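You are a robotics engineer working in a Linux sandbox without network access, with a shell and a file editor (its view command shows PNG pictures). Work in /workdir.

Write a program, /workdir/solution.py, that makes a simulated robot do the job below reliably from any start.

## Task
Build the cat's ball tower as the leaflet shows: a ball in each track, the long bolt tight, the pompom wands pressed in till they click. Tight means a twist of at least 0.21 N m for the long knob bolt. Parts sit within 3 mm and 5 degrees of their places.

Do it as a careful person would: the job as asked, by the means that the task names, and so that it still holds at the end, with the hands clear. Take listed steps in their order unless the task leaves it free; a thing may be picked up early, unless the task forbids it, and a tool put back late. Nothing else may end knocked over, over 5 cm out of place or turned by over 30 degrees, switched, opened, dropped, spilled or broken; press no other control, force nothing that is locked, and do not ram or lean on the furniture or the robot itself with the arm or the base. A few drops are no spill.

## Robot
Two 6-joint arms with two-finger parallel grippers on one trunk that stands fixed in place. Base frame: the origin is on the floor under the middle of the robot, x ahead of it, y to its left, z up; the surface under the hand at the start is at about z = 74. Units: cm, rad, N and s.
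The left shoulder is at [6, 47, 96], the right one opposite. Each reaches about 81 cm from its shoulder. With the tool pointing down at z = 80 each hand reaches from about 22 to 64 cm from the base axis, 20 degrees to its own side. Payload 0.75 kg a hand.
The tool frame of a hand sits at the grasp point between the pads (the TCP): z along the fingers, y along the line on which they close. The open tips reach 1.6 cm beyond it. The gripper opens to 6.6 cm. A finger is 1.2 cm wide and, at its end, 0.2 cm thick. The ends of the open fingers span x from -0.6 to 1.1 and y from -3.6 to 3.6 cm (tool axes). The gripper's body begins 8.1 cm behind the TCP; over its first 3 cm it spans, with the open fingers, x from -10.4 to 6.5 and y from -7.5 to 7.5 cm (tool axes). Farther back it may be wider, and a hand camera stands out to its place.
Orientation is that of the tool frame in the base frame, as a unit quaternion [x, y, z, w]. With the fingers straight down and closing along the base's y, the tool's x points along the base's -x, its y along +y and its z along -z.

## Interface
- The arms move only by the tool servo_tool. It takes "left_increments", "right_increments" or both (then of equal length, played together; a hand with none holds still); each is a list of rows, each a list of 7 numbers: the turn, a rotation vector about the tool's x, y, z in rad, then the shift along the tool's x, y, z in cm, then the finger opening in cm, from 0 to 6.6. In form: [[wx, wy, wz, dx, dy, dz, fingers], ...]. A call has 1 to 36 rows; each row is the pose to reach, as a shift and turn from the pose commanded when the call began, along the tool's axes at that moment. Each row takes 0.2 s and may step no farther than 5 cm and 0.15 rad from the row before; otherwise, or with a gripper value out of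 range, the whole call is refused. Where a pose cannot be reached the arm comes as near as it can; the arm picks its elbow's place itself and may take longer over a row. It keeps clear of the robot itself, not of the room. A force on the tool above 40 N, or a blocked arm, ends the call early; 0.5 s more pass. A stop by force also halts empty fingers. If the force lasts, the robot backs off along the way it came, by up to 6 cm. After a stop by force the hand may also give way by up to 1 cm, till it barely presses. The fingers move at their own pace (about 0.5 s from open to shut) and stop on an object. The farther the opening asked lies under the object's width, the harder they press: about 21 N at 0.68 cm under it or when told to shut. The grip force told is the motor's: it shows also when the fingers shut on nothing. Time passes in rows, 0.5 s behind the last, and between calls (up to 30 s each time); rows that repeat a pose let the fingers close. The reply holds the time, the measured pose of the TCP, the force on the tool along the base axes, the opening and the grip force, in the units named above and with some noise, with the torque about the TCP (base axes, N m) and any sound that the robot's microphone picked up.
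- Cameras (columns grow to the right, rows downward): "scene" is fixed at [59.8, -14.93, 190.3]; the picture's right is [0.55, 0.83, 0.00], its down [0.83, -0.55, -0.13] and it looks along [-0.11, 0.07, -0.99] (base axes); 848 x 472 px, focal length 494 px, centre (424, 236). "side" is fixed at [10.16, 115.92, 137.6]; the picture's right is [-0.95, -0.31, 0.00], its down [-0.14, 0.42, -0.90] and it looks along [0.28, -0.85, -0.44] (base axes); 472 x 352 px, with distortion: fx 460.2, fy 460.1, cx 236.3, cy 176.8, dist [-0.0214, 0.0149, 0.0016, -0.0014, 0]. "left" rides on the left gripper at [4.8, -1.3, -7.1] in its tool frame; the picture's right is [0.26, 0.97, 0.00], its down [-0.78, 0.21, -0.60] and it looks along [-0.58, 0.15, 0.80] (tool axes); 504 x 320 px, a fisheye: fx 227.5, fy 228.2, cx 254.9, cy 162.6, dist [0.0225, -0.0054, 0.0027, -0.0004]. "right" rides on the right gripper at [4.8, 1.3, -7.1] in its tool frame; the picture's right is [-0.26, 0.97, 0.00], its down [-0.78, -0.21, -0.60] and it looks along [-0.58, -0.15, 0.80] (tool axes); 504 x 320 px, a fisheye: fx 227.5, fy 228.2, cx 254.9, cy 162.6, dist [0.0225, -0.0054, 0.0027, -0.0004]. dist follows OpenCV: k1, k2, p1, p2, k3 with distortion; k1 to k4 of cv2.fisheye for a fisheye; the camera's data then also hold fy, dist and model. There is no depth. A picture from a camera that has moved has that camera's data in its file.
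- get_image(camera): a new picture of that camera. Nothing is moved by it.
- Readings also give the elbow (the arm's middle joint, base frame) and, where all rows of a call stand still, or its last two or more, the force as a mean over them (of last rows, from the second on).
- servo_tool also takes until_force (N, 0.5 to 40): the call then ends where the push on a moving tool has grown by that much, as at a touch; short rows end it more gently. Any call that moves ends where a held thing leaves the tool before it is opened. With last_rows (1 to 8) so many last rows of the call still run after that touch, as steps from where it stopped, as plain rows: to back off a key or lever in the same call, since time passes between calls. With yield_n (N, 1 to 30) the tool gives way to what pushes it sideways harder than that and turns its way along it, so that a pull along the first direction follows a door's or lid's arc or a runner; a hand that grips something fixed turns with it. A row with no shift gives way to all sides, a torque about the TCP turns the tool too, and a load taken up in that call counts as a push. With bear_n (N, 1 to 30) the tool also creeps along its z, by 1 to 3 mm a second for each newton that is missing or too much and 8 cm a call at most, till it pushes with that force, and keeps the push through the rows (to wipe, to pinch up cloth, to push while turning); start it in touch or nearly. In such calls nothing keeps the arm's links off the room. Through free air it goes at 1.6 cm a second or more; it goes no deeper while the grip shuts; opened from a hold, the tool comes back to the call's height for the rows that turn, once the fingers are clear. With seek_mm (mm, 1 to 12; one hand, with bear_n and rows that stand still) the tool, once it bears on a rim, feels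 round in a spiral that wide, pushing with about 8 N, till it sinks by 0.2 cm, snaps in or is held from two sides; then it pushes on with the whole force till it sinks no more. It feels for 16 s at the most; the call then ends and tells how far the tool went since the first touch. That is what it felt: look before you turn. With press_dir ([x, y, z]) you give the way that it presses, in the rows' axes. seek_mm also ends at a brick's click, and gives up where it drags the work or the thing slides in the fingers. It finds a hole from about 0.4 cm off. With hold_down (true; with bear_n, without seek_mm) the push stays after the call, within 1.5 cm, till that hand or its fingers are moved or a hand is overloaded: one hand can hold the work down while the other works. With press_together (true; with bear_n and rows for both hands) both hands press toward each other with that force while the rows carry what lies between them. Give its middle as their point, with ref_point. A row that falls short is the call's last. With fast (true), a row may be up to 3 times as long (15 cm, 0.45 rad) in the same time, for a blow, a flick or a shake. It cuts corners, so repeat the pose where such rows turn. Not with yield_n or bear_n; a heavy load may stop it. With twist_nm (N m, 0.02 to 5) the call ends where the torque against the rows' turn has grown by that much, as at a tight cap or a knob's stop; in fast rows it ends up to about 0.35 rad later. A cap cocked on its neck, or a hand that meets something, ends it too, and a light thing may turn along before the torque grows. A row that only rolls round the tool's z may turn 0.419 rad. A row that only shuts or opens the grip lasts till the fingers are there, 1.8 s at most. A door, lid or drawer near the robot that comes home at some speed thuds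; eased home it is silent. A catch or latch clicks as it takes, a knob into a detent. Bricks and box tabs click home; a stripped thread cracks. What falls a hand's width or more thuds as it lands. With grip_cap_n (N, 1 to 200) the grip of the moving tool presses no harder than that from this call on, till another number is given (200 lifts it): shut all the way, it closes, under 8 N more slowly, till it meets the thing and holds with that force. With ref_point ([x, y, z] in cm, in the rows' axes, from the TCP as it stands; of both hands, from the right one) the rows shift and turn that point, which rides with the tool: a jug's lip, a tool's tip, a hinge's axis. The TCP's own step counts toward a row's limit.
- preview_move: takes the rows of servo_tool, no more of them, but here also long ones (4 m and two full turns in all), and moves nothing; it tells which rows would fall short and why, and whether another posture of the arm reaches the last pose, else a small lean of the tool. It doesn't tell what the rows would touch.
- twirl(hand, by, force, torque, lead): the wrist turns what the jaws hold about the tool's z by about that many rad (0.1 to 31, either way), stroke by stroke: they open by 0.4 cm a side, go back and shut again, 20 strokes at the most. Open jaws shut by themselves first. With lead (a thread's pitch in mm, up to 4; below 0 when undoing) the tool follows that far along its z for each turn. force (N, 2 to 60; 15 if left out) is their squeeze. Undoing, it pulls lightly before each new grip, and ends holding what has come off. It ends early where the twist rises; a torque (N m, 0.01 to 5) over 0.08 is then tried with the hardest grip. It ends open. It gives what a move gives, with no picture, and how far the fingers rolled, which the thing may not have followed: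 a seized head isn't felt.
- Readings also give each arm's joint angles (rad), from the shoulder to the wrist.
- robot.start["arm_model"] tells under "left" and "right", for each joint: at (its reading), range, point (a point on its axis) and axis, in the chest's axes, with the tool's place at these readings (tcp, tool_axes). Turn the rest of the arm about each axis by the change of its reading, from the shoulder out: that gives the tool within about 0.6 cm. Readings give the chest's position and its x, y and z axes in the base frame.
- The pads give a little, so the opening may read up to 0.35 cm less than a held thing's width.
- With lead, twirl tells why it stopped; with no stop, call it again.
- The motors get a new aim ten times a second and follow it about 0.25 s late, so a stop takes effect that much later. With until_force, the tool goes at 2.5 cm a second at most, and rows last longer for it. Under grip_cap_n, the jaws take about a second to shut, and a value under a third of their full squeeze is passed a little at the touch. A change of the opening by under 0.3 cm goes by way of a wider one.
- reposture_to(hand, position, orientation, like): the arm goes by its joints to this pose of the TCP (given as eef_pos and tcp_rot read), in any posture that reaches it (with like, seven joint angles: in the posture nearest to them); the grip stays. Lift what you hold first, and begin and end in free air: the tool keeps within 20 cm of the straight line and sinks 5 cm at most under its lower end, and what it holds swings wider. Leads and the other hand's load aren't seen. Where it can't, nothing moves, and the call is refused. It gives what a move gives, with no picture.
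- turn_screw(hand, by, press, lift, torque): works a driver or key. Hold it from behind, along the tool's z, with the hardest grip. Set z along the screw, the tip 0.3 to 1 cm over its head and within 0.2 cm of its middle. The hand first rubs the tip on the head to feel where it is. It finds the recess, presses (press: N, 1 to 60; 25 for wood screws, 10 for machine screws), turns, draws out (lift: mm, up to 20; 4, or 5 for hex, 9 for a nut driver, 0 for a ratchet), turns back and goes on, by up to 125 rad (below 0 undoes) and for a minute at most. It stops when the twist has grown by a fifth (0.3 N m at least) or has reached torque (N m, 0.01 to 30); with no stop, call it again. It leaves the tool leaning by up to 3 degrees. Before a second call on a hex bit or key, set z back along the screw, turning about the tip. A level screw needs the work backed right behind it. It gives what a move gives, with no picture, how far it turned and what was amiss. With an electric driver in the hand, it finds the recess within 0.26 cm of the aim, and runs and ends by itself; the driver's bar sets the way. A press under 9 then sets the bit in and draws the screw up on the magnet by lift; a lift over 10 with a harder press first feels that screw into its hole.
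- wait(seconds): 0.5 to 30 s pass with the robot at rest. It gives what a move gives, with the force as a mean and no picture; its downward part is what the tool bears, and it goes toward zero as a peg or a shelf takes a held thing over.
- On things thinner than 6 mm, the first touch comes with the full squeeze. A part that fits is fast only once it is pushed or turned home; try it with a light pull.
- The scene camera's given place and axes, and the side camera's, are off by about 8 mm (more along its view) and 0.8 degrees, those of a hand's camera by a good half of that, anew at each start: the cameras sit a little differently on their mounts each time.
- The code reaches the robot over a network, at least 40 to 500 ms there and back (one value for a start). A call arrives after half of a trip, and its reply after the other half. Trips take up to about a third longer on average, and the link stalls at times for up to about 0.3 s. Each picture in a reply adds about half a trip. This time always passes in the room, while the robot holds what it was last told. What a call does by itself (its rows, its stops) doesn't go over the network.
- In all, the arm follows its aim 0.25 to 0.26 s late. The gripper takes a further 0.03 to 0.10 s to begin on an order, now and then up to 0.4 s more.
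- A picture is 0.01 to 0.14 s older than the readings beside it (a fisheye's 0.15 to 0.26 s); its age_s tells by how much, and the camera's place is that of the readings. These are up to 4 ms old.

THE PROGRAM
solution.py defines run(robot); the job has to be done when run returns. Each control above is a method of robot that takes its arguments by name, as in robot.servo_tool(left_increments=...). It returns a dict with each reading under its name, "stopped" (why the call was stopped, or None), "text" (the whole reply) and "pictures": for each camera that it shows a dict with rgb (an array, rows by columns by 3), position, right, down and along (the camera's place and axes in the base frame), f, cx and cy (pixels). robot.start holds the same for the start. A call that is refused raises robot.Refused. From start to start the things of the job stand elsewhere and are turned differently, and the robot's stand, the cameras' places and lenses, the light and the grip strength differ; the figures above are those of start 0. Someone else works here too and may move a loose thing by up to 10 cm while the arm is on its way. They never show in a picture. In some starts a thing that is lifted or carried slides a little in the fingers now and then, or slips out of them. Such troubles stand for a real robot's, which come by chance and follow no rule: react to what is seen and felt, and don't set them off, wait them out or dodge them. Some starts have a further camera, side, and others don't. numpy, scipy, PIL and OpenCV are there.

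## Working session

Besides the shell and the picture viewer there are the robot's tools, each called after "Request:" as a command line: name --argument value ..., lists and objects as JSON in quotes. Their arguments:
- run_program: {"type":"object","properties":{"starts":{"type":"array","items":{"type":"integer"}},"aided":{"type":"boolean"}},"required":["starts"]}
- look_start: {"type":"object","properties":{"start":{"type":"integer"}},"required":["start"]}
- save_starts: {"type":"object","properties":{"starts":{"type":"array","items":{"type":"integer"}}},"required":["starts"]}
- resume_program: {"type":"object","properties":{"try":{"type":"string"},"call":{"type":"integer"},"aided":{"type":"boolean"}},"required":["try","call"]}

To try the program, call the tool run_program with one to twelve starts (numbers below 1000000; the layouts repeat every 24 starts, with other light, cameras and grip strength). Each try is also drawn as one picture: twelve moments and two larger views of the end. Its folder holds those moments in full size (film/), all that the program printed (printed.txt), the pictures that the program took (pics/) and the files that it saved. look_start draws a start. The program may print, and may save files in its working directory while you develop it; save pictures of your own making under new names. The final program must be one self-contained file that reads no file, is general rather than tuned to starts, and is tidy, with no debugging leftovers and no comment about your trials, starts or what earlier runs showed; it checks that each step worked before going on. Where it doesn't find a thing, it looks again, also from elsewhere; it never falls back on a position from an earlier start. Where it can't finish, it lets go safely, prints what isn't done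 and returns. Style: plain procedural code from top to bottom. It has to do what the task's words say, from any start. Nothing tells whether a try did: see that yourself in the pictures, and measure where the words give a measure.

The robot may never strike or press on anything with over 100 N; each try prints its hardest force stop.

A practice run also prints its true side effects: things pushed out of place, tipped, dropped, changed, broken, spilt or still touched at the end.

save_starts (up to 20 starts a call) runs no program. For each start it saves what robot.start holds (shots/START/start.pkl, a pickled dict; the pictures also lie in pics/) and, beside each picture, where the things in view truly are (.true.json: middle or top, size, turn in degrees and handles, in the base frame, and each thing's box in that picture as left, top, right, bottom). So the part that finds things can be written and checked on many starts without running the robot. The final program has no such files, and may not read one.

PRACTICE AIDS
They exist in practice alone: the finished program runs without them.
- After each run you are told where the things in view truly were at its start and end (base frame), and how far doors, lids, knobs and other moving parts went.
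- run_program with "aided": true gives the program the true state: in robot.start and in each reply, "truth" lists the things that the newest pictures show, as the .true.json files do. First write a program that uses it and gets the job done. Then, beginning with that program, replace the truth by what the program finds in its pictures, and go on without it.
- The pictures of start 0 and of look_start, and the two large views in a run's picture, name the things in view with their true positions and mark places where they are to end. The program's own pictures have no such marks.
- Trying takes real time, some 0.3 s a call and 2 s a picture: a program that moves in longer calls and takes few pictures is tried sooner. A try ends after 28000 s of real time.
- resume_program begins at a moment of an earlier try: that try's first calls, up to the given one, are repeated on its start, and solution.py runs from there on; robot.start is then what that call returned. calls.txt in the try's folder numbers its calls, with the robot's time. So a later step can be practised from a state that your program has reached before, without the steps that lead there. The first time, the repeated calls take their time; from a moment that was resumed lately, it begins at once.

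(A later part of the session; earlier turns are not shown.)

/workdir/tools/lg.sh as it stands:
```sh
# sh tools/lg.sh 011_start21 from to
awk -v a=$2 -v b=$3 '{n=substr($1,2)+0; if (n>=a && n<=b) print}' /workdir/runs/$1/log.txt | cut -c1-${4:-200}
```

```bash
cd /workdir && cat src/g_hand.py
```

```text
# ---------------------------------------------------------------- taking parts

def see_shaft(cam, guess, span):
    """The bolt from close by: its shaft is sought across the picture, and then its knob along the shaft."""
    def scores(T, kind, shifts):
        return agreement(cam, T, part_model(kind), shifts) + match(cam, T, part_model(kind), shifts, 0.2)

    def best_shift(T, shifts, with_knob):
        shaft = scores(T, "shaft", shifts)
        total = shaft + 0.6 * np.maximum(scores(T, "knob", shifts), 0.5) if with_knob else shaft
        total = total - 0.1 * length((apply(T, nearest) + shifts - pivot) / [span, span, min(span, 1.0)]) ** 2
        best = total.argmax()
        return shifted(T, shifts[best]), total[best] - 8 * length(step_to(guess, T)[3:]) ** 2, shaft[best] / 1.4

    nearest = np.clip(apply(inverse(guess), cam["T"][:3, 3])[2], -15, -4) * UP
    T, pivot = guess, apply(guess, nearest)
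    across = unit(np.cross(guess[:3, 2], pivot - cam["T"][:3, 3]))
    axes = np.array([guess[:3, 2], np.cross(across, guess[:3, 2]), across])
    for reach, turns in ((span, np.linspace(-2, 2, 9) * (0.5 + span)), (0.2, np.linspace(-1, 1, 5))):
        sizes = np.array([[reach], [min(reach, 1)], [reach]]) * axes
        shifts = np.stack(np.meshgrid(0, np.linspace(-1, 1, 5), np.linspace(-1, 1, 61)), -1).reshape(-1, 3) @ sizes
        swung = [pose(apply(T, nearest), rot(turn * DEG * axes[1])) @ pose(-apply(T, nearest)) @ T for turn in turns]
        T = best_of(*(best_shift(each, shifts, False) for each in swung))[0]
        T, _, quality = best_shift(T, grid(1, 0.1) @ sizes, True)
    keep_fit(cam, "bolt", T, quality, guess)  # dev
    return T, quality


def see_part(cam, kind, guess, span, tilt=3 * DEG):
    """A part's pose near a guess, and how well it fits."""
    model = part_model(kind)
    spread = [span] * 3 + [tilt, tilt, max(tilt, 6 * DEG)]
    best = fit(cam, guess, model, spread, reaches=(10, 6, 3, 2))
    if best[1] < 0.8 or span > 0.6:
        rough = search(cam, guess, model, span, max(span / 6, 0.1), np.linspace(-span, span, 7))
        best = best_of(best, fit(cam, rough, model, spread, guess, (10, 6, 3, 2)))
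    if kind in LYING:
        rough = best[0] if best[1] > 0.5 else guess
        shifts = grid(0.6, 0.06, np.linspace(-0.6, 0.6, 5)) @ swing(UP, unit((rough - cam["T"])[:3, 3])).T
        rough = shifted(rough, shifts[agreement(cam, rough, model, shifts).argmax()])
        best = best_of(best, fit(cam, rough, model, spread, guess, (4, 3, 2)))
    keep_fit(cam, kind, *best, guess)  # dev
    return best


def locate(cam, thing):
    """Lays the map onto a close picture and finds the thing in it, also where it has been moved or has fallen."""
    kind, shifts = thing["kind"], grid(3, 0.25)
    near = [each for each in things("loose") + [top_disc()] if length(each["T"][:3, 3] - thing["T"][:3, 3]) < 18]
    votes = sum(match(cam, each["T"], lambda eye: outline(each["kind"], eye), shifts, 0.4) * (1 + (each is thing)) for each in near)
    votes = ndimage.gaussian_filter(votes.reshape(25, 25), 1).ravel() - 0.03 * length(shifts)
    guess = shifted(thing["T"], shifts[votes.argmax()])
    for built in things("built", kind):
        if kind in LYING and built["place"][2, 3] > top_disc()["place"][2, 3]:
            cover_part(cam, kind, shifted(built["T"], shifts[votes.argmax()]), 6)
    if kind in DISCS:
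        T, quality = fit_disc(cam, guess, kind, 2)
    else:
        T, quality = see_shaft(cam, thing["T"], 3.0) if kind == "bolt" else see_part(cam, kind, guess, 1.0)
    keep_fit(cam, kind, T, quality, thing["T"])  # dev
    if quality < 0.7 and kind not in DISCS:
        for found in loose_in(cam, kind, around(guess[:3, 3], 8 if kind == "wand" else 3))[:2]:
            T, quality = best_of((T, quality), see_part(cam, kind, found["T"], 1.0, 8 * DEG))
    if quality < 0.55:
        raise Trouble(f"the {kind} is not where it was seen")
    shift_map(T[:3, 3] - thing["T"][:3, 3] if length((T - guess)[:2, 3]) < 1.2 else shifts[votes.argmax()])
    thing["T"] = T


def close_in(robot, hand, kind, T, grasp, backs):
    """Goes in along the fingers onto a grasp, looking at each of these distances. Gives the part's pose."""
    for back in backs:
        settle(robot, hand, drawn_back(T @ grasp, back), within=0.4, speed=2.0)
        cam = look(robot, hand)
        seen, quality = see_shaft(cam, T, 0.75) if kind == "bolt" else see_part(cam, kind, T, 0.5, 1.5 * DEG)
        if quality > 0.4:
            T = seen
        elif back:
            raise Trouble(f"the {kind} has gone from under the hand")
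    goals = np.array([drawn_back(stretched(hand, T @ grasp, 3 * DEG), back) for back in np.linspace(0, 0.4, 9)])
    goal = goals[np.maximum(joints(hand, goals)[:, 1], HIGHEST[1]).argmin()]
    adjust(robot, hand, goal)
    beyond_tips = kind == "ball" and (inverse(ARMS[hand]["tool"]) @ T)[2, 3] > FINGER[0, 0] + 0.2
    if beyond_tips or length(miss_at(hand, goal, PINCH)[:3]) > (0.8 if kind == "ball" else 0.5):
        raise Trouble(f"the fingers do not get to the {kind}")
    return T


def take_hold(robot, hand, kind, T):
    """Shuts the fingers on a part. Gives its pose in the tool's frame."""
    arm = ARMS[hand]
    grip = inverse(arm["tool"]) @ T
    fingers(robot, hand, WIDTHS[kind] + 0.5)
    fingers(robot, hand, 0)
    note("gap", kind, arm["gap"])  # dev
    if not max(WIDTHS[kind] - 0.45, 0.1) < arm["gap"] < WIDTHS[kind] + 0.35:
        fingers(robot, hand, WIDTHS[kind] + 1.5)
        raise Trouble(f"the fingers missed the {kind}")
    return grip @ FLIP if kind == "post" and apply(inverse(grip), PINCH)[2] < 0 else grip


def see_rod(cam, kind, tool, grip, span=0.64):
    """A slim part between the fingers, where it can only have slid and swung."""
    def score(turn):
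        T = tool @ pose(PINCH, rot_y(turn * DEG)) @ pose(-PINCH) @ grip
        scores = agreement(cam, T, model, shifts) - 0.025 * length(shifts) / span - 0.001 * abs(turn)
        return shifted(T, shifts[scores.argmax()]), scores.max()

    model, shifts = part_model("thread" if kind == "bolt" else kind), grid(span, 0.08)[:, [0, 2, 1]] @ tool[:3, :3].T
    grip = pose(grip[:3, 3] * [1, 0, 1], swing(grip[:3, 2], unit(grip[:3, 2] * [1, 0, 1])) @ grip[:3, :3])
    axes, skew = np.kron(np.eye(2), tool[:3, :3]), (0.1 if kind == "bolt" else 1.5) * DEG
    spread = axes / np.array([0.3, 0.02, 0.3, skew, 4 * DEG, skew]) ** 2 @ axes.T
    best = (None, -1)
    for turns in (np.linspace(-8, 8, 25 if kind == "bolt" else 5), range(-60, 61, 5)):
        if best[1] < 0.65:
            best = best_of(best, fit(cam, best_of(*map(score, turns))[0], model, spread, reaches=(4, 3, 2)))
    keep_fit(cam, kind, *best, tool @ grip)  # dev
    return best


def see_load(cam, hand, span=0.4):
    """Measures anew how a part sits in the fingers; for the shiny bolt one camera is not enough."""
    arm, load = ARMS[hand], ARMS[hand]["load"]
    if load["kind"] == "bolt":
        return 0.0
    if load["kind"] in LYING:
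        T, quality = see_rod(cam, load["kind"], arm["tool"], load["grip"])
    else:
        T, quality = see_part(cam, load["kind"], arm["tool"] @ load["grip"], span)
        for turn in (0, -12, 12, -25, 25, -40, 40):
            if quality < 0.6:
                guess = arm["tool"] @ pose(PINCH, rot_y(turn * DEG)) @ pose(-PINCH) @ load["grip"]
                T, quality = best_of((T, quality), see_part(cam, load["kind"], guess, 1.0, 8 * DEG))
    if quality > 0.4:
        load["grip"] = inverse(arm["tool"]) @ T
    note("  grip", apply(inverse(load["grip"]), PINCH), load["grip"][:3, 2])  # dev
    return quality


def on_tower(T):
    return length((T - WORLD["tower"])[:2, 3]) < SHAPES["base"][0][0]


def rank(thing, costs):
    """How late a loose thing is best taken, with the hand and grasp; early if the growing tower would get in the way."""
    def cheapest():
        return min((best_grasp(hand, thing, costs, 2 * failures_at(thing)) + (hand,) for hand in HANDS), key=lambda way: way[0])

    cost, grasp, hand = cheapest()
    now = later = min(cost, 100)
    if thing["kind"] in ("post", "ball") and length((thing["T"] - WORLD["tower"])[:2, 3]) < 30:
        WORLD["things"].append({"kind": "tower", "state": "fixed", "T": WORLD["tower"]})
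        later = min(cheapest()[0], 100)
        WORLD["things"].pop()
    if thing["kind"] == "ball":
        turn = -(now + later) / 10 + 30 * (failures_at(thing) > 3)
    else:
        turn = now - 1.5 * np.clip(later - now, 0, 25) + 6 * failures_at(thing)
    note("  rank", thing["T"][:3, 3], hand, now, later) if now > 15 else 0  # dev
    return turn - 8 * thing["score"] - 30 * on_tower(thing["T"]) * (failures_at(thing) < 2), hand, thing, grasp if np.isfinite(cost) else None


def pick_up(robot, kind, costs):
    """Takes the handiest loose part of a kind off the table. Gives the hand."""
    if not things("loose", kind):
        hunt(robot, kind)
    _, hand, thing, grasp = min((rank(thing, costs) for thing in things("loose", kind)), key=lambda choice: choice[0])
    note("pick", kind, hand, thing["T"][:3, 3], _ + 8 * thing["score"], "lean", *([] if grasp is None else [np.arccos(-grasp[2, 2]) / DEG, "z", apply(grasp, PINCH)[2]]), "lying" * int(thing["T"][2, 2] < .5))  # dev
    chance = 2 * failures_at(thing)
    for record in ("failures", "absences"):
        WORLD[record].append((kind, thing["T"][:3, 3]))
    if grasp is not None:
        park(robot, other(hand))
        ARMS[hand]["opening"] = 6.6
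        travel(robot, hand, drawn_back(thing["T"] @ grasp, 11 if kind == "wand" else 9))
        cam = look(robot, hand)
    else:
        hand = nearest_hand(thing["T"][:3, 3])
        cam = look_down(robot, hand, thing["T"][:3, 3], 9, 45)
    if cam is None:
        raise Trouble(f"no hand can get at a {kind}")
    arm = ARMS[hand]
    locate(cam, thing)
    WORLD["absences"].pop()
    lying = kind in ("post", "wand") and abs(thing["T"][2, 2]) < 0.5
    if lying:
        WORLD["things"] += [{"kind": "cup", "state": "fixed", "T": T} for T in spot_cups(cam, underside(kind, thing["T"]))]
    cost, grasp = best_grasp(hand, thing, costs, chance, arm["tool"])
    if lying: note("cups", len(things("fixed", "cup")), cost, apply(grasp, PINCH)[2])  # dev
    if not np.isfinite(cost):
        raise Trouble(f"the {hand} hand cannot get at the {kind}")
    for _ in range(2):
        ready = drawn_back(thing["T"] @ grasp, 10)
        if length(step_to(arm["tool"], ready) * [1, 1, 1, 15, 15, 15]) > 4:
            travel(robot, hand, ready)
            locate(look(robot, hand), thing)
            cost, better = best_grasp(hand, thing, costs, 0, arm["tool"])
            grasp = better if kind == "ball" and np.isfinite(cost) else grasp
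    if kind == "ball" and length(apply(grasp, PINCH)) > 1:
        raise Trouble(f"the ball lies beyond the {hand} hand's reach")
    room = room_for(hand, (thing["T"] @ grasp)[None], WIDTHS[kind] + 1.0, skip=thing)[0]
    arm["opening"] = WIDTHS[kind] + (0.7 if chance else 0.9 if lying else 1.0 + float(np.clip(room - 0.3, 0, 1.3)))
    if kind == "bolt":
        close_in(robot, hand, kind, thing["T"], drawn_back(grasp, 1.5), (2.5, 0))
        touch_down(robot, hand, 2.5)
        T = arm["tool"] @ inverse(grasp)
    else:
        T = close_in(robot, hand, kind, thing["T"], grasp, (3,) if kind == "ball" else (3.5, 0))
    thing["grip"] = take_hold(robot, hand, kind, T)
    thing["state"], arm["load"] = "held", thing
    if not on_tower(T):
        WORLD["free places"].append((kind, underside(kind, T)))
    glide(robot, hand, raised(arm["tool"], 5), 1.8)
    if see_load(look(robot, hand), hand, 1.0 if kind in HUB else 0.4) < 0.35 and kind in ("post", "wand"):
        glide(robot, hand, raised(arm["tool"], -5), 1.8, free=False)
        let_go(robot, hand)
        raise Trouble(f"what the hand took does not look like a {kind}")
    WORLD["failures"].pop()
    return hand


def let_go(robot, hand, back=5.0):
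    arm = ARMS[hand]
    thing, arm["load"] = arm["load"], None
    fingers(robot, hand, WIDTHS[thing["kind"]] + 0.9)
    glide(robot, hand, drawn_back(arm["tool"], back), 1.8)


def set_down(robot, hand, costs=None):
    """Puts the part down, best where a disc has lain; with the costs of fitting it, so that it is easy to take."""
    arm, load = ARMS[hand], ARMS[hand]["load"]
    kind, grip = load["kind"], load["grip"]
    roomy = HUB if kind == "bolt" else DISCS
    places = [(place, 10 * (was not in roomy)) for was, place in WORLD["free places"] if was == kind != "bolt" or was in roomy]
    places += [(np.array([*WORLD["middle"][:2], BOARD]) + [x, y, 0], 40) for x in (-14, -5) for y in (-44, -34, -24, 24, 34)]
    turns = [pose(R=aim(heading, lean * DEG)) for heading in HEADINGS[::2] for lean in range(-45, 50, 6)]
    turns = [shifted(turn, -underside(kind, turn @ grip)) for turn in turns]
    tools = np.array([shifted(turn, place) for place, _ in places for turn in turns])
    slant = np.arccos(np.clip((tools @ grip)[:, 2, 2], -1, 1))
    unrest = slant if kind in DISCS else np.minimum(slant + {"bolt": 1, "wand": 0.3}.get(kind, 0), np.abs(slant - np.pi / 2)) * (kind != "ball")
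    cost = effort(hand, pose(2 * UP) @ tools, arm["gap"] + 1, rises=(4,), load=load) + 25 * unrest
    cost += np.repeat([doubt for _, doubt in places], len(turns))
    if costs and kind in LYING:
        likely = np.argsort(cost)[:30]
        for k in likely:
            cost[k] += min(min(best_grasp(each, dict(load, T=tools[k] @ grip), costs, 0)[0] for each in HANDS), 50) - 50
    if not np.isfinite(cost.min()):
        raise Trouble(f"the {hand} hand reaches no place to put the {kind} down")
    note("set down", kind, cost.min())  # dev
    travel(robot, hand, raised(tools[cost.argmin()], 4))
    glide(robot, hand, tools[cost.argmin()], 1.2, free=False)
    let_go(robot, hand)


def see_offer(cam, kind, guess):
    """A part that the other hand holds out, where the two arms' readings may disagree by several cm."""
    if kind in DISCS:
        return best_of(fit_disc(cam, guess, kind, 4), see_part(cam, kind, guess, 2.4, 5 * DEG))
    shifts = grid(7.5, 0.3, np.linspace(-4, 4, 5)) @ swing(UP, unit((guess - cam["T"])[:3, 3])).T
    scores, best = match(cam, guess, part_model(kind), shifts, 0.3) - 0.02 * length(shifts), (guess, 0.0)
    for _ in range(4):
        shift = shifts[scores.argmax()]
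        scores[length(shifts - shift) < 1.4] = -1
        if best[1] < 0.7:
            best = best_of(best, see_part(cam, kind, shifted(guess, shift), 0.8, 6 * DEG))
    return best


def hand_over(robot, giver, tool, grasp):
    """Passes a part to the other hand, and gives that hand."""
    taker, thing = other(giver), ARMS[giver]["load"]
    kind = thing["kind"]
    travel(robot, giver, tool)
    see_load(look(robot, giver), giver)
    T = ARMS[giver]["tool"] @ thing["grip"]
    ARMS[taker]["opening"] = 6.6
    travel(robot, taker, drawn_back(T @ grasp, 8))
    T, quality = see_offer(look(robot, taker), kind, T)
    if quality < 0.48:
        raise Trouble(f"the {taker} hand does not see the {kind} held out to it")
    ARMS[taker]["opening"] = WIDTHS[kind] + (1.8 if kind in ("post", "wand") else 2.8)
    T = close_in(robot, taker, kind, T, drawn_back(grasp, -1.0 if kind == "bolt" else 0), (5, 2.5, 0))
    thing["grip"] = take_hold(robot, taker, kind, T)
    ARMS[taker]["load"] = thing
    let_go(robot, giver)
    see_load(look(robot, taker), taker, 1.0 if kind in HUB else 0.4)
    return taker


def best_placing(hand, poses):
    """Of these poses in the tower's frame, the one that suits the part as it is held; None if none does."""
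    load = ARMS[hand]["load"]
    cost = placing_effort(hand, load["kind"], poses, inverse(load["grip"]))
    note("placing", cost.min())  # dev
    return poses[cost.argmin()] if np.isfinite(cost.min()) else None


def sits_well(kind, grip):
    """Whether a part is held so that the hand's camera sees its lower end on the way into a hole."""
    if kind == "bolt":
        return grip[2, 2] < -0.15 and grip[0, 2] < 0 and apply(inverse(grip), PINCH)[2] < -13.3
    return kind not in LYING or grip[2, 2] < -0.55 and grip[0, 2] < 0.1


def fetch(robot, kind, place):
    """Gets a part into a hand that can fit it. Gives the hand and the part's pose to be in the tower's frame."""
    costs = fitting_costs(kind, place)
    hand = next((hand for hand in HANDS if ARMS[hand]["load"]), None) or pick_up(robot, kind, costs)
    for _ in range(4):
        grip = ARMS[hand]["load"]["grip"]
        if sits_well(kind, grip):
            park(robot, other(hand))
            goal = best_placing(hand, placings(kind, place, grip))
            if goal is not None:
                return hand, goal
        meeting = None if kind == "bolt" and np.isfinite(costs[hand].min()) else plan_meeting(hand, costs)
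        if meeting is None:
            break
        hand = hand_over(robot, hand, *meeting)
    set_down(robot, hand, costs)
    raise Trouble(f"the {kind} does not come to sit well in a hand")
```

```bash
cd /workdir && cat src/e_plan.py
```

```text
# ---------------------------------------------------------------- keeping clear of things
# A thing is a dict of kind, pose T and state: loose, held, built, fixed, or doubtful for a holder of unknown height.

WORLD = {"things": [], "shift": np.zeros(3), "failures": [], "absences": [], "free places": [], "brought": False,
         "idle twists": []}
DICE = np.random.default_rng(0)
BRUSH = -0.4
# Boxes (least and greatest corner) that the arms stay out of: the robot's own bench, and what adjoins the table's ends.
BENCH = np.array([(-30, -70, 0), (18.5, 70, 86)])
TABLE_ENDS = np.array([[(-200, -200, 0), (200, -69, 250)], [(-10, 60, 0), (200, 200, 89)]])


def things(state, kind=None):
    return [thing for thing in WORLD["things"] if thing["state"] == state and kind in (None, thing["kind"])]


def solids(kind):
    """A thing as hollow cylinders: inner radius, outer radius, bottom, top."""
    if kind in HUB:
        radius, bottom, top = SHAPES[kind][0]
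        return [(-9, HUB[kind], bottom, top), (-9, radius, bottom, -GROOVE), (radius - RIM, radius, bottom, top)]
    return [(-9, *cylinder) for cylinder in SHAPES[kind]]


def distance_to(kind, T, spheres):
    local = apply(inverse(T), spheres[..., :3])
    r, z = np.hypot(local[..., 0], local[..., 1]), local[..., 2]
    least = np.inf
    for inner, outer, bottom, top in solids(kind):
        across, along = np.maximum(inner - r, r - outer), np.maximum(bottom - z, z - top)
        gap = np.hypot(np.maximum(across, 0), np.maximum(along, 0)) + np.minimum(np.maximum(across, along), 0)
        least = np.minimum(least, (gap - spheres[..., 3]).min(-1))
    return least


def between(a, b):
    """The least gap between each set of spheres in a and the spheres b."""
    batches = np.array_split(a[..., :3].reshape(-1, 3), 1 + a.size // 8000)
    gaps = np.concatenate([(cdist(centres, b[:, :3]) - b[:, 3]).min(1) for centres in batches])
    return (gaps.reshape(a.shape[:-1]) - a[..., 3]).min(-1)


def from_fingers(tools, points, narrowest, widest):
    """How far points stay from the fingers of each tool, at all openings between two."""
    x, y, z = np.moveaxis((points - tools[:, None, :3, 3]) @ tools[:, :3, :3], -1, 0)
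    x0, x1, y0, y1 = (np.interp(-z, -FINGER[:, 0], column) for column in FINGER.T[1:])
    return np.max([x0 - x, x - x1, narrowest / 2 + y0 - abs(y), abs(y) - widest / 2 - y1, z - FINGER[0, 0], -8 - z], 0).min(1)


def part_spheres(kind):
    if kind in DISCS:
        radius, bottom, _ = SHAPES[kind][0]
        centres = np.vstack([circle(bottom / 2 * UP, r, int(3 * r), "", 0)[0] for r in (radius - 1, radius - 4.5)])
        return np.c_[centres, np.full(len(centres), 1.1)]
    if kind == "ball":
        return np.array([[0, 0, 0, BALL]])
    return np.array([(0, 0, z, radius) for radius, bottom, top in SHAPES[kind]
                     for z in np.linspace(bottom + radius, top - radius, 2 + int(top - bottom))])


def underside(kind, T):
    """The point under a part's middle, level with its lowest point."""
    spheres = placed(T, part_spheres(kind))
    return np.array([*spheres[:, :2].mean(0), (spheres[:, 2] - spheres[:, 3]).min()])


def room_for(hand, tools, gap, skip=None, load=None, partner=False):
    """How far the arm stays from the table, the things and the other arm, for each of these tool poses."""
    body = hand_spheres(gap)
    body[:, 3] += 0.7 * (body[:, 3] > 0)
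    if load is not None:
        body = np.vstack([body, placed(load["grip"], part_spheres(load["kind"]))])
    spheres = np.concatenate([placed(tools, body), link_spheres(hand, tools)], -2)
    solid = spheres[0, :, 3] > 0
    room = (spheres[..., 2] - spheres[..., 3] - np.where(solid, BOARD, TABLE - 2)).min(-1)
    for least, greatest in [BENCH, *WORLD.get("table ends", [])]:
        outside = length(spheres[..., :3] - np.clip(spheres[..., :3], least, greatest))
        room = np.minimum(room, (outside - spheres[..., 3]).min(-1) - 1)
    low, high = spheres[..., :3].min((0, 1)), spheres[..., :3].max((0, 1))
    for thing in WORLD["things"]:
        centre, size = thing["T"][:3, 3], np.abs(SHAPES[thing["kind"]]).max()
        if thing is not skip and thing["state"] != "held" and length(centre - np.clip(centre, low, high)) < size + 7:
            gap = distance_to(thing["kind"], thing["T"], spheres)
            room = np.minimum(room, np.maximum(gap - 0.3, 0.2 + 0.03 * gap) if thing["state"] == "doubtful" else gap)
    far = ARMS[other(hand)]
    others = [placed(far["tool"], PALM), link_spheres(other(hand), far["tool"])]
    if not partner:
        others.append(placed(far["tool"], hand_spheres(far["gap"])[::4] + [0, 0, 0, 1]))
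        if far["load"]:
            others.append(placed(far["tool"] @ far["load"]["grip"], part_spheres(far["load"]["kind"])))
    return np.minimum(room, between(spheres[:, solid | (np.arange(len(solid)) % 4 == 0)], np.vstack(others)) - 1)


def effort(hand, tools, gap, backs=(), rises=(), **options):
    """A cost for each tool pose, with the ways drawn back and raised from it; infinite where the arm cannot go."""
    flat = tools.reshape(-1, 4, 4)
    stations = np.array([flat] + [drawn_back(flat, back) for back in backs] + [pose(rise * UP) @ flat for rise in rises])
    cost = strain(hand, stations).max(0)
    room = np.full(len(flat), 3.0)
    for poses in stations:
        alive = np.isfinite(cost) & (room > BRUSH)
        if alive.any():
            room[alive] = np.minimum(room[alive], room_for(hand, poses[alive], gap, **options))
    cost += np.where(room > BRUSH, 1.2 / np.maximum(room, 0.2) - 0.4 + 30 * np.maximum(0.2 - room, 0), np.inf)
    return (cost + 0.15 * (joints(hand, flat)[:, [3, 5]] ** 2).sum(1)).reshape(tools.shape[:-2])


def route(hand, start, goal):
    """By how much the way between two poses lacks room, and its joint path.

    It goes over the lowest height that keeps clear, and if need be swings round where the arm is folded most.
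    """
    arm, best = ARMS[hand], (np.inf, None)
    even = np.linspace(0, 1, 30)[:, None]
    outward = length(goal[:2, 3] - arm["shoulder"][:2]) > length(start[:2, 3] - arm["shoulder"][:2])
    folded = np.clip(1.5 * even - 0.5 * ((np.arange(6) > 0) == outward), 0, 1)
    for height, shares in product((0, 84, 89, 94, 100, 106, 112, 119), (even, folded)):
        up, down = (joints(hand, line(T, raised(T, max(height - T[2, 3], 0)), 10)) for T in (start, goal))
        path = np.vstack([up, up[-1] + shares * (down[-1] - up[-1]), down[::-1]])
        path = np.clip(ndimage.uniform_filter1d(np.pad(path, ((2, 2), (0, 0)), "edge"), 5, 0, mode="nearest"), LOWEST, HIGHEST)
        path[:, 2] = np.maximum(path[:, 2], min(0.65, path[0, 2], path[-1, 2]))
        tools = np.array([tool_pose(hand, q) for q in path])
        room = room_for(hand, tools, max(arm["gap"], arm["opening"]), load=arm["load"])
        ends = [room[k] + 0.25 * length(length((tools - tools[k]) * [5, 5, 5, 1])) - 0.4 for k in (0, -1)]
        lack = (np.minimum(np.min(ends, 0), 3.0) - room).max()
        if lack < best[0] - 0.1:
            best = (lack, path)
        if lack <= 0:
            break
    if best[0] > 0: note("route", hand, height, best[0])  # dev
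    return best


def home(hand):
    """The arm folded back over the robot's own bench; with a part in it the hand stays over the table, beside the tower."""
    side, shoulder = 1 if hand == "right" else -1, ARMS[hand]["shoulder"]
    if not ARMS[hand]["load"]:
        return pose(shoulder + [-3, 23 * side, 10], aim(97 * DEG * side))
    point = np.array([*WORLD["middle"][:2], 99]) - [7, 30 * side, 0]
    return pose(point, aim(bearing(point - shoulder), (55 if ARMS[hand]["load"]["kind"] == "bolt" else 15) * DEG))


def travel(robot, hand, goal):
    """A move through free air, by way of the arm's home if the direct way is too tight."""
    arm = ARMS[hand]
    lack, path = route(hand, arm["tool"], goal)
    if lack > 1:
        lacks, legs = zip(route(hand, arm["tool"], home(hand)), route(hand, home(hand), goal))
        if max(lacks) < lack - 0.5:
            path = np.vstack(legs)
    follow(robot, hand, paced(hand, path, 3.2 if arm["load"] else 4.4))


def park(robot, hand):
    if length((ARMS[hand]["tool"] - home(hand))[:3, 3]) > 3:
        travel(robot, hand, home(hand))


def empty_first():
    return sorted(HANDS, key=lambda hand: ARMS[hand]["load"] is not None)


# ---------------------------------------------------------------- ways to hold a part

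HEADINGS = np.arange(36) * 10 * DEG
TURNS = np.array([pose(R=rot_z(heading)) for heading in HEADINGS])
FLIP = pose(R=rot_x(np.pi))
HAND_OVER, PUT_DOWN = 5.0, 20.0
BOLT_RELEASE = 0.4
BOLT_AXIS = np.outer(np.linspace(-18, 0, 10), UP)


def styles(kind):
    """Ways to hold a part: upside down or not, the pinched point, the lean in degrees, a cost to fit it so, and any roll."""
    if kind in HUB:
        return [(0, (0, side * (SHAPES[kind][0][0] - RIM / 2), -0.85), lean, (lean / 22) ** 2)
                for side in (-1, 1) for lean in (-12, 0, 12, 22, 32, 40)]
    if kind == "roof":
        return [(0, (0, 0, 0.8), lean, (lean / 30) ** 2) for lean in (0, 10, 20, 28, 35, 42)]
    if kind == "ball":
        return ([(flip, (0, 0, 0), lean, 0) for flip in (0, 1) for lean in (0, 15, 28, 38, 46, 53, 60)]
                + [(0, -short * aim(0, lean * DEG)[:, 2], lean, 2, roll)
                   for short in (0, 0.3, 0.6, 1.7) for lean in (44, 49, 53, 57) for roll in (-150, -130, -45, -25, 0, 25, 45, 130, 150)])
    if kind == "bolt":
        return ([(0, (0.1, 0, -14.3), lean, ((lean - 55) / 8) ** 2) for lean in (53, 58, 64)]
                + [(0, (np.sign(lean) * (0.6 - 0.035 * down), 0, -down), lean, np.inf)
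                   for down in (8.0, 6.0, 10.0, 4.5, 12.0, 3.0, 14.0) for lean in (60, 75, 90, 105, 118, -65, -90, -115)])
    across = (60, 75, 90, 105, 120, -60, -75, -90, -105, -120)
    if kind == "wand":
        return ([(0, (0, 0, 0.55), lean, ((lean - 33) / 10) ** 2) for lean in (30, 38, 46, 52)]
                + [(0, (0, 0, -0.9), lean, np.inf) for lean in (108, 120, 135, 150, -108, -120, -135, -150)]
                + [(0, (0, 0, 0.7), lean, np.inf) for lean in across])
    return ([(flip, (0, 0, up), lean, ((lean - 32) / 13) ** 2 + 3 * (up - 0.8))
             for flip in (0, 1) for up in (0.8, 1.1) for lean in (12, 23, 31, 38, 45)]
            + [(flip, (0, 0, up), lean, np.inf) for flip, up in ((0, 1.05), (1, 1.05), (0, 0)) for lean in across])


def grasps(kind):
    """Tool poses in the part's frame, by style and heading."""
    return np.array([(FLIP if flip else np.eye(4)) @ TURNS @ pinching(point, aim(0, lean * DEG) @ rot_z(sum(roll) * DEG))
                     for flip, point, lean, _, *roll in styles(kind)])


def placings(kind, place, grip):
    """All poses in the tower's frame in which a part is in its place."""
    if kind == "ball":
        turns = np.array([pose(R=aim(heading, lean * DEG) @ grip[:3, :3]) for heading in HEADINGS[::2] for lean in (10, 25, 40)])
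        return np.vstack([pose(turn[:3, :3] @ place[:3, 3]) @ turns for turn in TURNS[::3]])
    return place @ (TURNS[::12] if kind in DISCS else TURNS)


def out_of_sight(point, eyes):
    """From which of these places a post, a wand or the knob hides a point; all in the tower's frame."""
    hidden = np.zeros(len(eyes), bool)
    for thing in things("built"):
        inward = inverse(thing["place"])
        for radius, bottom, top in SHAPES[thing["kind"]] if thing["kind"] in LYING else []:
            hidden |= pierces(apply(inward, point), apply(inward, eyes), (radius + 0.5, bottom - 1.5, top), 1.0)
    return hidden


def placing_effort(hand, kind, poses, grasp):
    tools = WORLD["tower"] @ poses @ grasp
    if kind == "bolt":
        lowest = BOLT_RELEASE - apply(grasp, PINCH)[2]
        return effort(hand, pose(lowest * UP) @ tools, 1.5, backs=(4,), rises=(4, 7))
    cost = effort(hand, tools, WIDTHS[kind] + 0.9, backs=(3,), rises=(5,))
    if kind in ("post", "wand"):
        mouth = apply(poses[0], (SHAPES[kind][0][1] + PIN) * UP)
        cost += 5 * out_of_sight(mouth, (poses @ grasp @ ARMS[hand]["mount"])[:, :3, 3])
    return cost + 8 * (1 + tools[..., 2, 2]) if kind == "ball" else cost


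def fitting_costs(kind, place):
    """For each hand and grasp, the cost of fitting the part with it."""
    table, costs = grasps(kind), {}
    for hand in HANDS:
        costs[hand], known = np.full(table.shape[:2], np.inf), {}
        for k, (_, point, lean, cost, *_) in enumerate(styles(kind)):
            if kind in DISCS:
                costs[hand][k] = cost + np.tile(placing_effort(hand, kind, place, table[k]).reshape(3, 12).min(0), 3)
            elif np.isfinite(cost):
                key = kind == "ball" or (point, lean)
                if key not in known:
                    # The part may come to sit a little steeper in the fingers than planned, which costs reach.
                    planned, steeper = (pinching(point, aim(0, (lean - less) * DEG)) for less in (0, 5))
                    planned, steeper = (placing_effort(hand, kind, placings(kind, place, inverse(grasp)), grasp).min()
                                        for grasp in (planned, steeper))
                    known[key] = planned + 6 * np.isinf(steeper)
                costs[hand][k] = cost + known[key]
    return costs


def cost_to_go(kind, costs, hand):
    """The cost of getting a part fitted from each grasp: at once, by the other hand, handed back, or put down first."""
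    passed, returned = HAND_OVER + costs[other(hand)].min(), 2 * HAND_OVER + costs[hand].min()
    if kind == "wand":
        # Two hands share a wand's foot only with one high and one low on it, and it is fitted from high.
        low = np.array([[style[1][2] < 0] for style in styles(kind)])
        passed, returned = np.where(low, passed, np.inf), np.where(low, np.inf, returned)
    if kind == "post":
        # A post held by its middle leaves no room for the other hand.
        middle = np.array([[style[1][2] == 0] for style in styles(kind)])
        passed, returned = np.where(middle, np.inf, passed), np.where(middle, np.inf, returned)
    return np.minimum(costs[hand], np.minimum(np.minimum(passed, returned), PUT_DOWN + min(map(np.min, costs.values()))))


def best_grasp(hand, thing, costs, chance, near=None):
    """The cheapest way for this hand to take a loose thing: its cost and the tool's pose in the thing's frame."""
    kind = thing["kind"]
    table = grasps(kind)
    tools = thing["T"] @ table
    dig = underside(kind, thing["T"])[2] - placed(tools, hand_spheres(WIDTHS[kind] + 0.8))[..., 2].min(-1)
    usable = (tools[..., 2, 2] < (-0.4 if kind == "ball" else -0.45)) & (np.abs(tools[..., 2, 1]) < 0.66) & (dig < 0.3)
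    cost = np.full(usable.shape, np.inf)
    if usable.any():
        cost[usable] = effort(hand, tools[usable], WIDTHS[kind] + 1.0, backs=(2, 5, 9), rises=(5,), skip=thing)
    cost += cost_to_go(kind, costs, hand) + 5 * (1 + tools[..., 2, 2]) + 4 * np.abs(tools[..., 2, 1]) + 6 * np.maximum(dig, 0)
    cost += chance * DICE.random(cost.shape)
    if kind == "ball":
        cost += 30 * length(table[..., :3, :3] @ PINCH + table[..., :3, 3]) ** 2
    if near is not None:
        cost += np.minimum(3 * np.abs(tools - near)[..., :3, :3].max((-1, -2)), 1)
    best = np.unravel_index(cost.argmin(), cost.shape)
    return cost[best], table[best]


def plan_meeting(giver, costs):
    """Where one hand holds a part out over the table, and the grasp with which the other takes it; or None."""
    taker, thing = other(giver), ARMS[giver]["load"]
    kind, grip = thing["kind"], thing["grip"]
    table, cost = grasps(kind).reshape(-1, 4, 4), cost_to_go(kind, costs, taker).ravel()
    cost[cost >= PUT_DOWN + min(map(np.min, costs.values()))] = np.inf
    unrolled = np.repeat([len(style) == 4 for style in styles(kind)], len(HEADINGS))
    table, cost = table[unrolled], cost[unrolled]
    holder = placed(inverse(grip), hand_spheres(ARMS[giver]["gap"]))
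    openings = WIDTHS[kind], WIDTHS[kind] + 2.2
    apart = np.min([between(placed(table, hand_spheres(opening)), holder) for opening in openings]
                   + [from_fingers(table, holder[:, :3], *openings)], 0)
    cost = np.where(apart > 0.3, cost + 3.5 / np.clip(apart, 0.3, 3), np.inf)
    keep = np.isfinite(cost) & (cost < cost.min() + 5)
    table, cost = table[keep], cost[keep]

    count, tower = 1500, WORLD["tower"][:3, 3]
    near = tower[0] - (8 if kind in DISCS else 15)
    points = DICE.uniform([near, max(tower[1] + 14, -12), 83], [near + 14, 24, 99], (count, 3))
    if kind in DISCS:
        parts = np.array([pose(point, rot_z(DICE.uniform(0, 2 * np.pi))) for point in points])
    else:
        turns = DICE.uniform([-50, 20, -170], [50, 115, 170], (count, 3)) * DEG
        parts = np.array([pinching(point, aim(bearing(point - ARMS[giver]["shoulder"]) + a, b) @ rot_z(c)) @ grip
                          for point, (a, b, c) in zip(points, turns)])
    giving = effort(giver, parts @ inverse(grip), WIDTHS[kind] + 1.5, backs=(5,), load=thing, partner=True)
    giving += 0.12 * (points[:, 2] - 83)
    chosen = np.argsort(giving)[:300]
    tools = parts[chosen, None] @ table
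    total = giving[chosen, None] + cost
    total = total + strain(taker, drawn_back(tools, -2.5)) / 2 + 4 * np.maximum(tools[..., 2, :3] @ [-0.3, 0, 0.95] + 0.35, 0)
    rough = total + strain(taker, tools) + 0.15 * (joints(taker, tools)[..., [3, 5]] ** 2).sum(-1)
    rows, columns = np.unravel_index(np.argsort(rough, None)[:500], rough.shape)
    if not len(rows):
        return None
    total = total[rows, columns] + effort(taker, tools[rows, columns], WIDTHS[kind] + 2.5, backs=(5, 10), partner=True)
    if not np.isfinite(total.min()):
        return None
    best = total.argmin()
    note("meeting", total[best], parts[chosen[rows[best]]][:3, 3])  # dev
    return parts[chosen[rows[best]]] @ inverse(grip), table[columns[best]]
```

```bash
cd /workdir && sh tools/lg.sh 017_start117 640 760 170
```

```text
[640 1202s] trim [ 0.1   0.16 -0.33  0.33  0.17  0.1 ]
[641 1203s] trim [-0.01  0.03 -0.32  0.15  0.45  0.24]
[645 1211s] look 189 scene
[645 1211s]   fit tower q 0.87 [ 52.81 -14.37  77.04] axis [-0.   -0.01  1.  ] 
[645 1211s] survey {'base': [], 'wide': [], 'narrow': [], 'roof': [90], 'ball': [], 'wand': [93, 93, 68], 'bolt': [78], 'post': []} 0
[645 1211s] ball score 2.22
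[645 1211s] STATE 14
[646 1211s] look 190 scene
[646 1211s]   fit tower q 0.87 [ 52.81 -14.37  77.04] axis [-0.   -0.01  1.  ] 
[646 1211s] survey {'base': [], 'wide': [], 'narrow': [], 'roof': [90], 'ball': [], 'wand': [93, 93, 68], 'bolt': [78], 'post': []} 0
[646 1211s] pick roof right [ 41.88 -37.23  76.51] 0.98 lean 10.0 z 0.8 
[648 1219s] look 191 right
[648 1219s]   fit roof q 0.97 [ 41.44 -38.51  77.11] axis [ 0.01 -0.02  1.  ] [-0.44 -1.29  0.61  1.3   0.1   5.4 ]
[649 1221s] trim [ 0.08 -0.15 -0.1  -0.22 -0.16  0.11]
[650 1221s] look 192 right
[650 1221s]   fit roof q 0.96 [ 41.43 -38.56  77.08] axis [ 0.01 -0.02  1.  ] [-0.   -0.05 -0.03  0.19  0.05  0.05]
[651 1224s] trim [ 0.16 -0.2  -0.03 -0.38 -0.17 -0.1 ]
[652 1224s] look 193 right
[652 1224s]   fit roof q 0.96 [ 41.53 -38.58  77.08] axis [ 0.01 -0.02  1.  ] [ 0.09 -0.02 -0.    0.16 -0.09  0.24]
[652 1224s] trim [ 0.25 -0.22 -0.03 -0.14 -0.21  0.04]
[653 1226s] trim [ 0.01 -0.05  0.07  0.26  0.5  -0.18]
[655 1229s] gap roof 2.82
[657 1231s] look 194 right
[657 1231s]   fit roof q 0.92 [ 41.29 -38.84  81.7 ] axis [ 0.01 -0.02  1.  ] [-0.02  0.02  0.04  0.22  0.01 -0.76]
[657 1231s]   grip [0.01 0.04 0.69] [-0.17 -0.01 -0.99]
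[657 1231s] placing 0.37
[657 1231s] route right 119 0.3
[659 1244s] view [-2.68 25.13 30.51]
[660 1244s] look 195 left
[660 1244s]   fit tower q 0.8 [ 53.74 -15.88  78.69] axis [-0.01  0.04  1.  ] [ 1.37 -0.22  1.89 -2.21 -0.71  0.09]
[660 1244s]   tilt left [ 3.23 -4.19 -0.08]
[662 1248s] look 196 left
[662 1248s]   fit tower q 0.89 [ 53.46 -15.04  77.92] axis [ 0. -0.  1.] [-0.   -0.02  0.    0.    0.    0.36]
[662 1248s]   fit roof q 0.9 [-0.13 -0.   19.27] axis [0.01 0.03 1.  ] [-0.06  0.07  0.01 -1.92  0.1  -5.5 ]
[662 1248s]    part roof foot [-0.14 -0.07 17.07] axis [0.32 1.93] yaw -5.72 F [16.3 12.5  2.7] TRUE [-0.1  -0.01 20.2 ] yaw -8.0 tilt 2 base [52.5, -16.0, 75.4]
[663 1250s] trim [-0.1   0.22  0.18  0.36  0.01  0.33]
[664 1252s] trim [0.07 0.   0.23 0.11 0.02 0.07]
[665 1252s] look 197 left
[665 1252s]   fit tower q 0.91 [ 53.46 -15.03  77.92] axis [ 0. -0.  1.] [-0. -0.  0.  0.  0.  0.]
[665 1252s]   fit roof q 0.93 [-0.08 -0.03 16.4 ] axis [ 0. -0.  1.] [-0.01 -0.02 -0.02  0.12  0.19 -0.  ]
[665 1252s]    part roof foot [-0.09 -0.03 14.2 ] axis [ 0.17 -0.01] yaw -0.07 F [6.  3.5 3.2] TRUE [-0.1  -0.01 17.4 ] yaw -3.0 tilt 0 base [52.5, -16.0, 75.4]
[676 1264s] lower 0.9/8.0 1.0/7.5 1.1/6.0 0.4/5.1 0.8/5.0 0.7/4.8 1.1/3.9 2.5/2.2 2.1/2.0 1.0/1.2 1.0/0.5 1.4/-1.5
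[677 1264s] look 198 left
[677 1264s]   fit tower q 0.93 [ 53.44 -15.03  77.92] axis [ 0. -0.  1.] [-0.02 -0.01  0.    0.    0.    0.  ]
[677 1264s]   fit roof q 0.89 [ 0.13  0.07 15.45] axis [-0.    0.01  1.  ] [ 0.01 -0.02 -0.   -0.02 -0.07 -0.08]
[677 1264s]    part roof foot [ 0.14  0.05 13.25] axis [-0.13  0.3 ] yaw 0.14 F [3.4 2.5 2.7] TRUE [ 0.09  0.11 16.4 ] yaw -3.0 tilt 0 base [52.5, -16.0, 75.4]
[677 1264s] threaded roof 0
[683 1274s] look 199 left
[683 1274s]   fit tower q 0.86 [ 53.47 -14.95  77.92] axis [ 0. -0.  1.] [0.01 0.07 0.   0.   0.   0.  ]
[683 1274s]   fit roof q 0.87 [ 0.02  0.03 15.23] axis [0. 0. 1.] [ 0.02  0.03  0.03 -0.09  0.14 -1.76]
[683 1274s]   fit roof q 0.87 [ 0.01  0.11 15.28] axis [ 0. -0.  1.] [ 0.01  0.11 -0.82  0.1   0.13 -1.63]
[683 1274s] seat roof [0.01 0.11 0.08] 0.06 0.16 0.87
[683 1274s] STATE 15
[686 1284s] look 200 scene
[686 1284s]   fit tower q 0.95 [ 52.58 -14.98  77.11] axis [-0.   -0.01  1.  ] 
[686 1284s] survey {'base': [], 'wide': [], 'narrow': [], 'roof': [], 'ball': [], 'wand': [93, 93, 70], 'bolt': [78], 'post': []} 0
[686 1284s]   rank [ 69.02 -18.37  75.95] right 18.12 18.12
[686 1284s] pick bolt right [ 69.02 -18.37  75.95] 18.12 lean 115.0 z -14.0 lying
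[688 1293s] look 201 right
[688 1293s]   fit bolt q 1.01 [ 67.64 -18.27  76.07] axis [0.7  0.71 0.08] [-1.38  0.1   0.12  0.44 -0.88  3.86]
[688 1293s]   fit bolt q 1.01 [ 67.64 -18.27  76.07] axis [0.7  0.71 0.08] [-1.38  0.1   0.12  0.44 -0.88  3.86]
[690 1300s] look 202 right
[690 1300s]   fit bolt q 1.12 [ 67.66 -18.27  75.87] axis [0.69 0.72 0.08] [ 0.02  0.   -0.2  -0.13 -0.02  1.24]
[690 1300s]   fit bolt q 1.12 [ 67.66 -18.27  75.87] axis [0.69 0.72 0.08] [ 0.02  0.   -0.2  -0.13 -0.02  1.24]
[691 1304s] trim [ 0.06 -0.15 -0.19 -0.21 -0.11  0.31]
[692 1304s] look 203 right
[692 1304s]   fit bolt q 1.1 [ 67.8  -18.42  75.78] axis [0.69 0.72 0.08] [ 0.15 -0.16 -0.09 -0.02  0.    0.12]
[693 1306s] trim [-0.13  0.04 -0.22 -0.36  0.14 -0.17]
[694 1306s] look 204 right
[694 1306s]   fit bolt q 1.08 [ 67.92 -18.28  75.57] axis [0.68 0.73 0.08] [ 0.12  0.14 -0.21 -0.06  0.    0.49]
[694 1306s] trim [ 0.07  0.11 -0.42 -0.34  0.1   0.23]
[695 1308s] trim [-0.15  0.15 -0.1  -0.23  0.61  0.26]
[696 1309s] trim [-0.15  0.11 -0.03 -0.33  0.6   0.1 ]
[697 1310s] trim [ 0.06  0.02  0.04 -0.45  0.03  0.05]
[698 1311s] touch 0.6 [-0.05  0.17 -0.14] [-10.8  -5.1   5.3]
[699 1312s] touch 0.9 [-0.1   0.22 -0.2 ] [-11.   -6.6   5.1]
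[700 1313s] touch 1.2 [-0.14  0.27 -0.15] [-10.9  -6.7   5.4]
[701 1315s] touch 1.5 [-0.17  0.36 -0.24] [-10.3  -6.6   6.3]
[702 1316s] touch 1.8 [-0.33  0.38 -0.52] [-14.7  -9.4   9.7]
[703 1317s] touch 2.1 [-0.42  0.39 -0.81] [-17.   -9.8  12.4]
[706 1322s] gap bolt 0.48
[708 1324s] look 205 right
[708 1324s] set down bolt -43.82
[712 1340s] TROUBLE the bolt does not come to sit well in a hand 
[715 1347s] look 206 scene
[715 1347s]   fit tower q 0.18 [ 63.34 -24.86  76.81] axis [ 0.01 -0.02  1.  ] 
[715 1347s] survey {'base': [], 'wide': [], 'narrow': [], 'roof': [], 'ball': [], 'wand': [93, 93], 'bolt': [78], 'post': []} 0
[715 1347s] pick bolt right [ 66.77 -44.24  75.95] 5.51 lean 64.0 z -14.3 lying
[717 1354s] look 207 right
[717 1354s]   fit bolt q 1.08 [ 65.49 -44.89  75.75] axis [0.78 0.62 0.06] [-1.28 -0.65 -0.2  -0.35 -0.02  4.71]
[717 1354s]   fit bolt q 1.08 [ 65.49 -44.89  75.75] axis [0.78 0.62 0.06] [-1.28 -0.65 -0.2  -0.35 -0.02  4.71]
[718 1358s] trim [-0.08  0.15  0.05 -0.51  0.25  0.26]
[719 1358s] look 208 right
[719 1358s]   fit bolt q 1.08 [ 65.57 -44.83  76.06] axis [0.77 0.63 0.06] [ 0.08  0.06  0.31 -0.05  0.01  0.62]
[720 1360s] trim [-0.01 -0.03  0.02 -0.4   0.05  0.14]
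[721 1360s] look 209 right
[721 1360s]   fit bolt q 1.08 [ 65.6  -44.87  76.12] axis [0.77 0.63 0.06] [ 0.03 -0.04  0.06  0.    0.    0.  ]
[721 1360s] trim [ 0.02 -0.07  0.08 -0.32  0.05  0.04]
[722 1362s] touch 0.6 [-0.06 -0.06 -0.02] [ 4.1 -0.3  3.6]
[723 1363s] touch 0.9 [-0.03 -0.09 -0.06] [7.1 1.9 6.5]
[724 1364s] touch 1.2 [-0.13 -0.14 -0.31] [12.3  1.8 12.4]
[727 1369s] gap bolt 0.48
[729 1372s] look 210 right
[729 1372s] placing 2.54
[731 1377s] look 211 right
[731 1377s]   fit tower q 0.29 [ 55.56 -14.09  75.93] axis [0.   0.01 1.  ] [  2.51  -0.21  -0.87  -0.55  -0.12 -60.28]
[731 1377s] TROUBLE the tower is not where it was 
[733 1386s] look 212 scene
[733 1386s]   fit tower q 0.18 [ 62.66 -25.28  76.82] axis [ 0.01 -0.01  1.  ] 
[733 1386s] survey {'base': [], 'wide': [], 'narrow': [], 'roof': [], 'ball': [], 'wand': [93, 86], 'bolt': [], 'post': []} 0
[733 1386s] set down bolt 1.39
[739 1406s] look 213 scene
[739 1406s]   fit tower q 0.18 [ 62.66 -25.26  76.8 ] axis [ 0.01 -0.01  1.  ] 
[739 1406s] survey {'base': [], 'wide': [], 'narrow': [], 'roof': [], 'ball': [], 'wand': [93, 93], 'bolt': [74], 'post': []} 0
[741 1412s] look 214 right
[741 1412s]   fit tower q 0.25 [ 52.72 -13.79  76.86] axis [ 0.01 -0.01  1.  ] [ -0.33   0.09   0.06   0.58   0.8  -19.98]
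[741 1412s] TROUBLE the tower is not where it was 
[743 1417s] look 215 scene
[743 1417s]   fit tower q 0.16 [ 62.59 -25.35  76.77] axis [ 0.01 -0.01  1.  ] 
[743 1417s] survey {'base': [], 'wide': [], 'narrow': [], 'roof': [], 'ball': [], 'wand': [93, 93], 'bolt': [74], 'post': []} 0
[745 1423s] look 216 right
[745 1423s]   fit tower q 0.28 [ 52.86 -13.95  76.59] axis [ 0.   -0.01  1.  ] [-0.19 -0.07 -0.21  0.31  0.2   1.43]
[745 1423s] TROUBLE the tower is not where it was 
[747 1427s] look 217 scene
[747 1427s]   fit tower q 0.17 [ 62.61 -25.31  76.79] axis [ 0.01 -0.01  1.  ] 
[747 1427s] survey {'base': [], 'wide': [], 'narrow': [], 'roof': [], 'ball': [], 'wand': [93, 93], 'bolt': [74], 'post': []} 0
[749 1433s] look 218 right
[749 1433s]   fit tower q 0.28 [ 50.49 -18.09  76.78] axis [-0.01  0.    1.  ] [-2.57 -4.21 -0.02 -0.4  -0.34 42.35]
[749 1433s] TROUBLE the tower is not where it was 
[751 1438s] look 219 scene
[751 1438s]   fit tower q 0.18 [ 62.59 -25.31  76.76] axis [ 0.01 -0.01  1.  ] 
[751 1438s] survey {'base': [], 'wide': [], 'narrow': [], 'roof': [], 'ball': [], 'wand': [93, 93], 'bolt': [74], 'post': []} 0
[753 1444s] look 220 right
[753 1444s]   fit tower q 0.26 [ 52.88 -13.94  76.59] axis [ 0.   -0.01  1.  ] [-0.17 -0.06 -0.21  0.35  0.17  1.2 ]
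[753 1444s] TROUBLE the tower is not where it was 
[755 1449s] look 221 scene
[755 1449s]   fit tower q 0.19 [ 62.64 -25.3   76.79] axis [ 0.01 -0.01  1.  ] 
[755 1449s] survey {'base': [], 'wide': [], 'narrow': [], 'roof': [], 'ball': [], 'wand': [93, 93], 'bolt': [74], 'post': []} 0
[757 1455s] look 222 right
[757 1455s]   fit tower q 0.26 [ 52.84 -13.95  76.57] axis [ 0.   -0.01  1.  ] [-0.21 -0.07 -0.23  0.33  0.21  1.1 ]
[757 1455s] TROUBLE the tower is not where it was 
[759 1460s] look 223 scene
[759 1460s]   fit tower q 0.17 [ 62.67 -25.29  76.78] axis [ 0.01 -0.01  1.  ] 
[759 1460s] survey {'base': [], 'wide': [], 'narrow': [], 'roof': [], 'ball': [], 'wand': [93, 93], 'bolt': [74], 'post': []} 0
```

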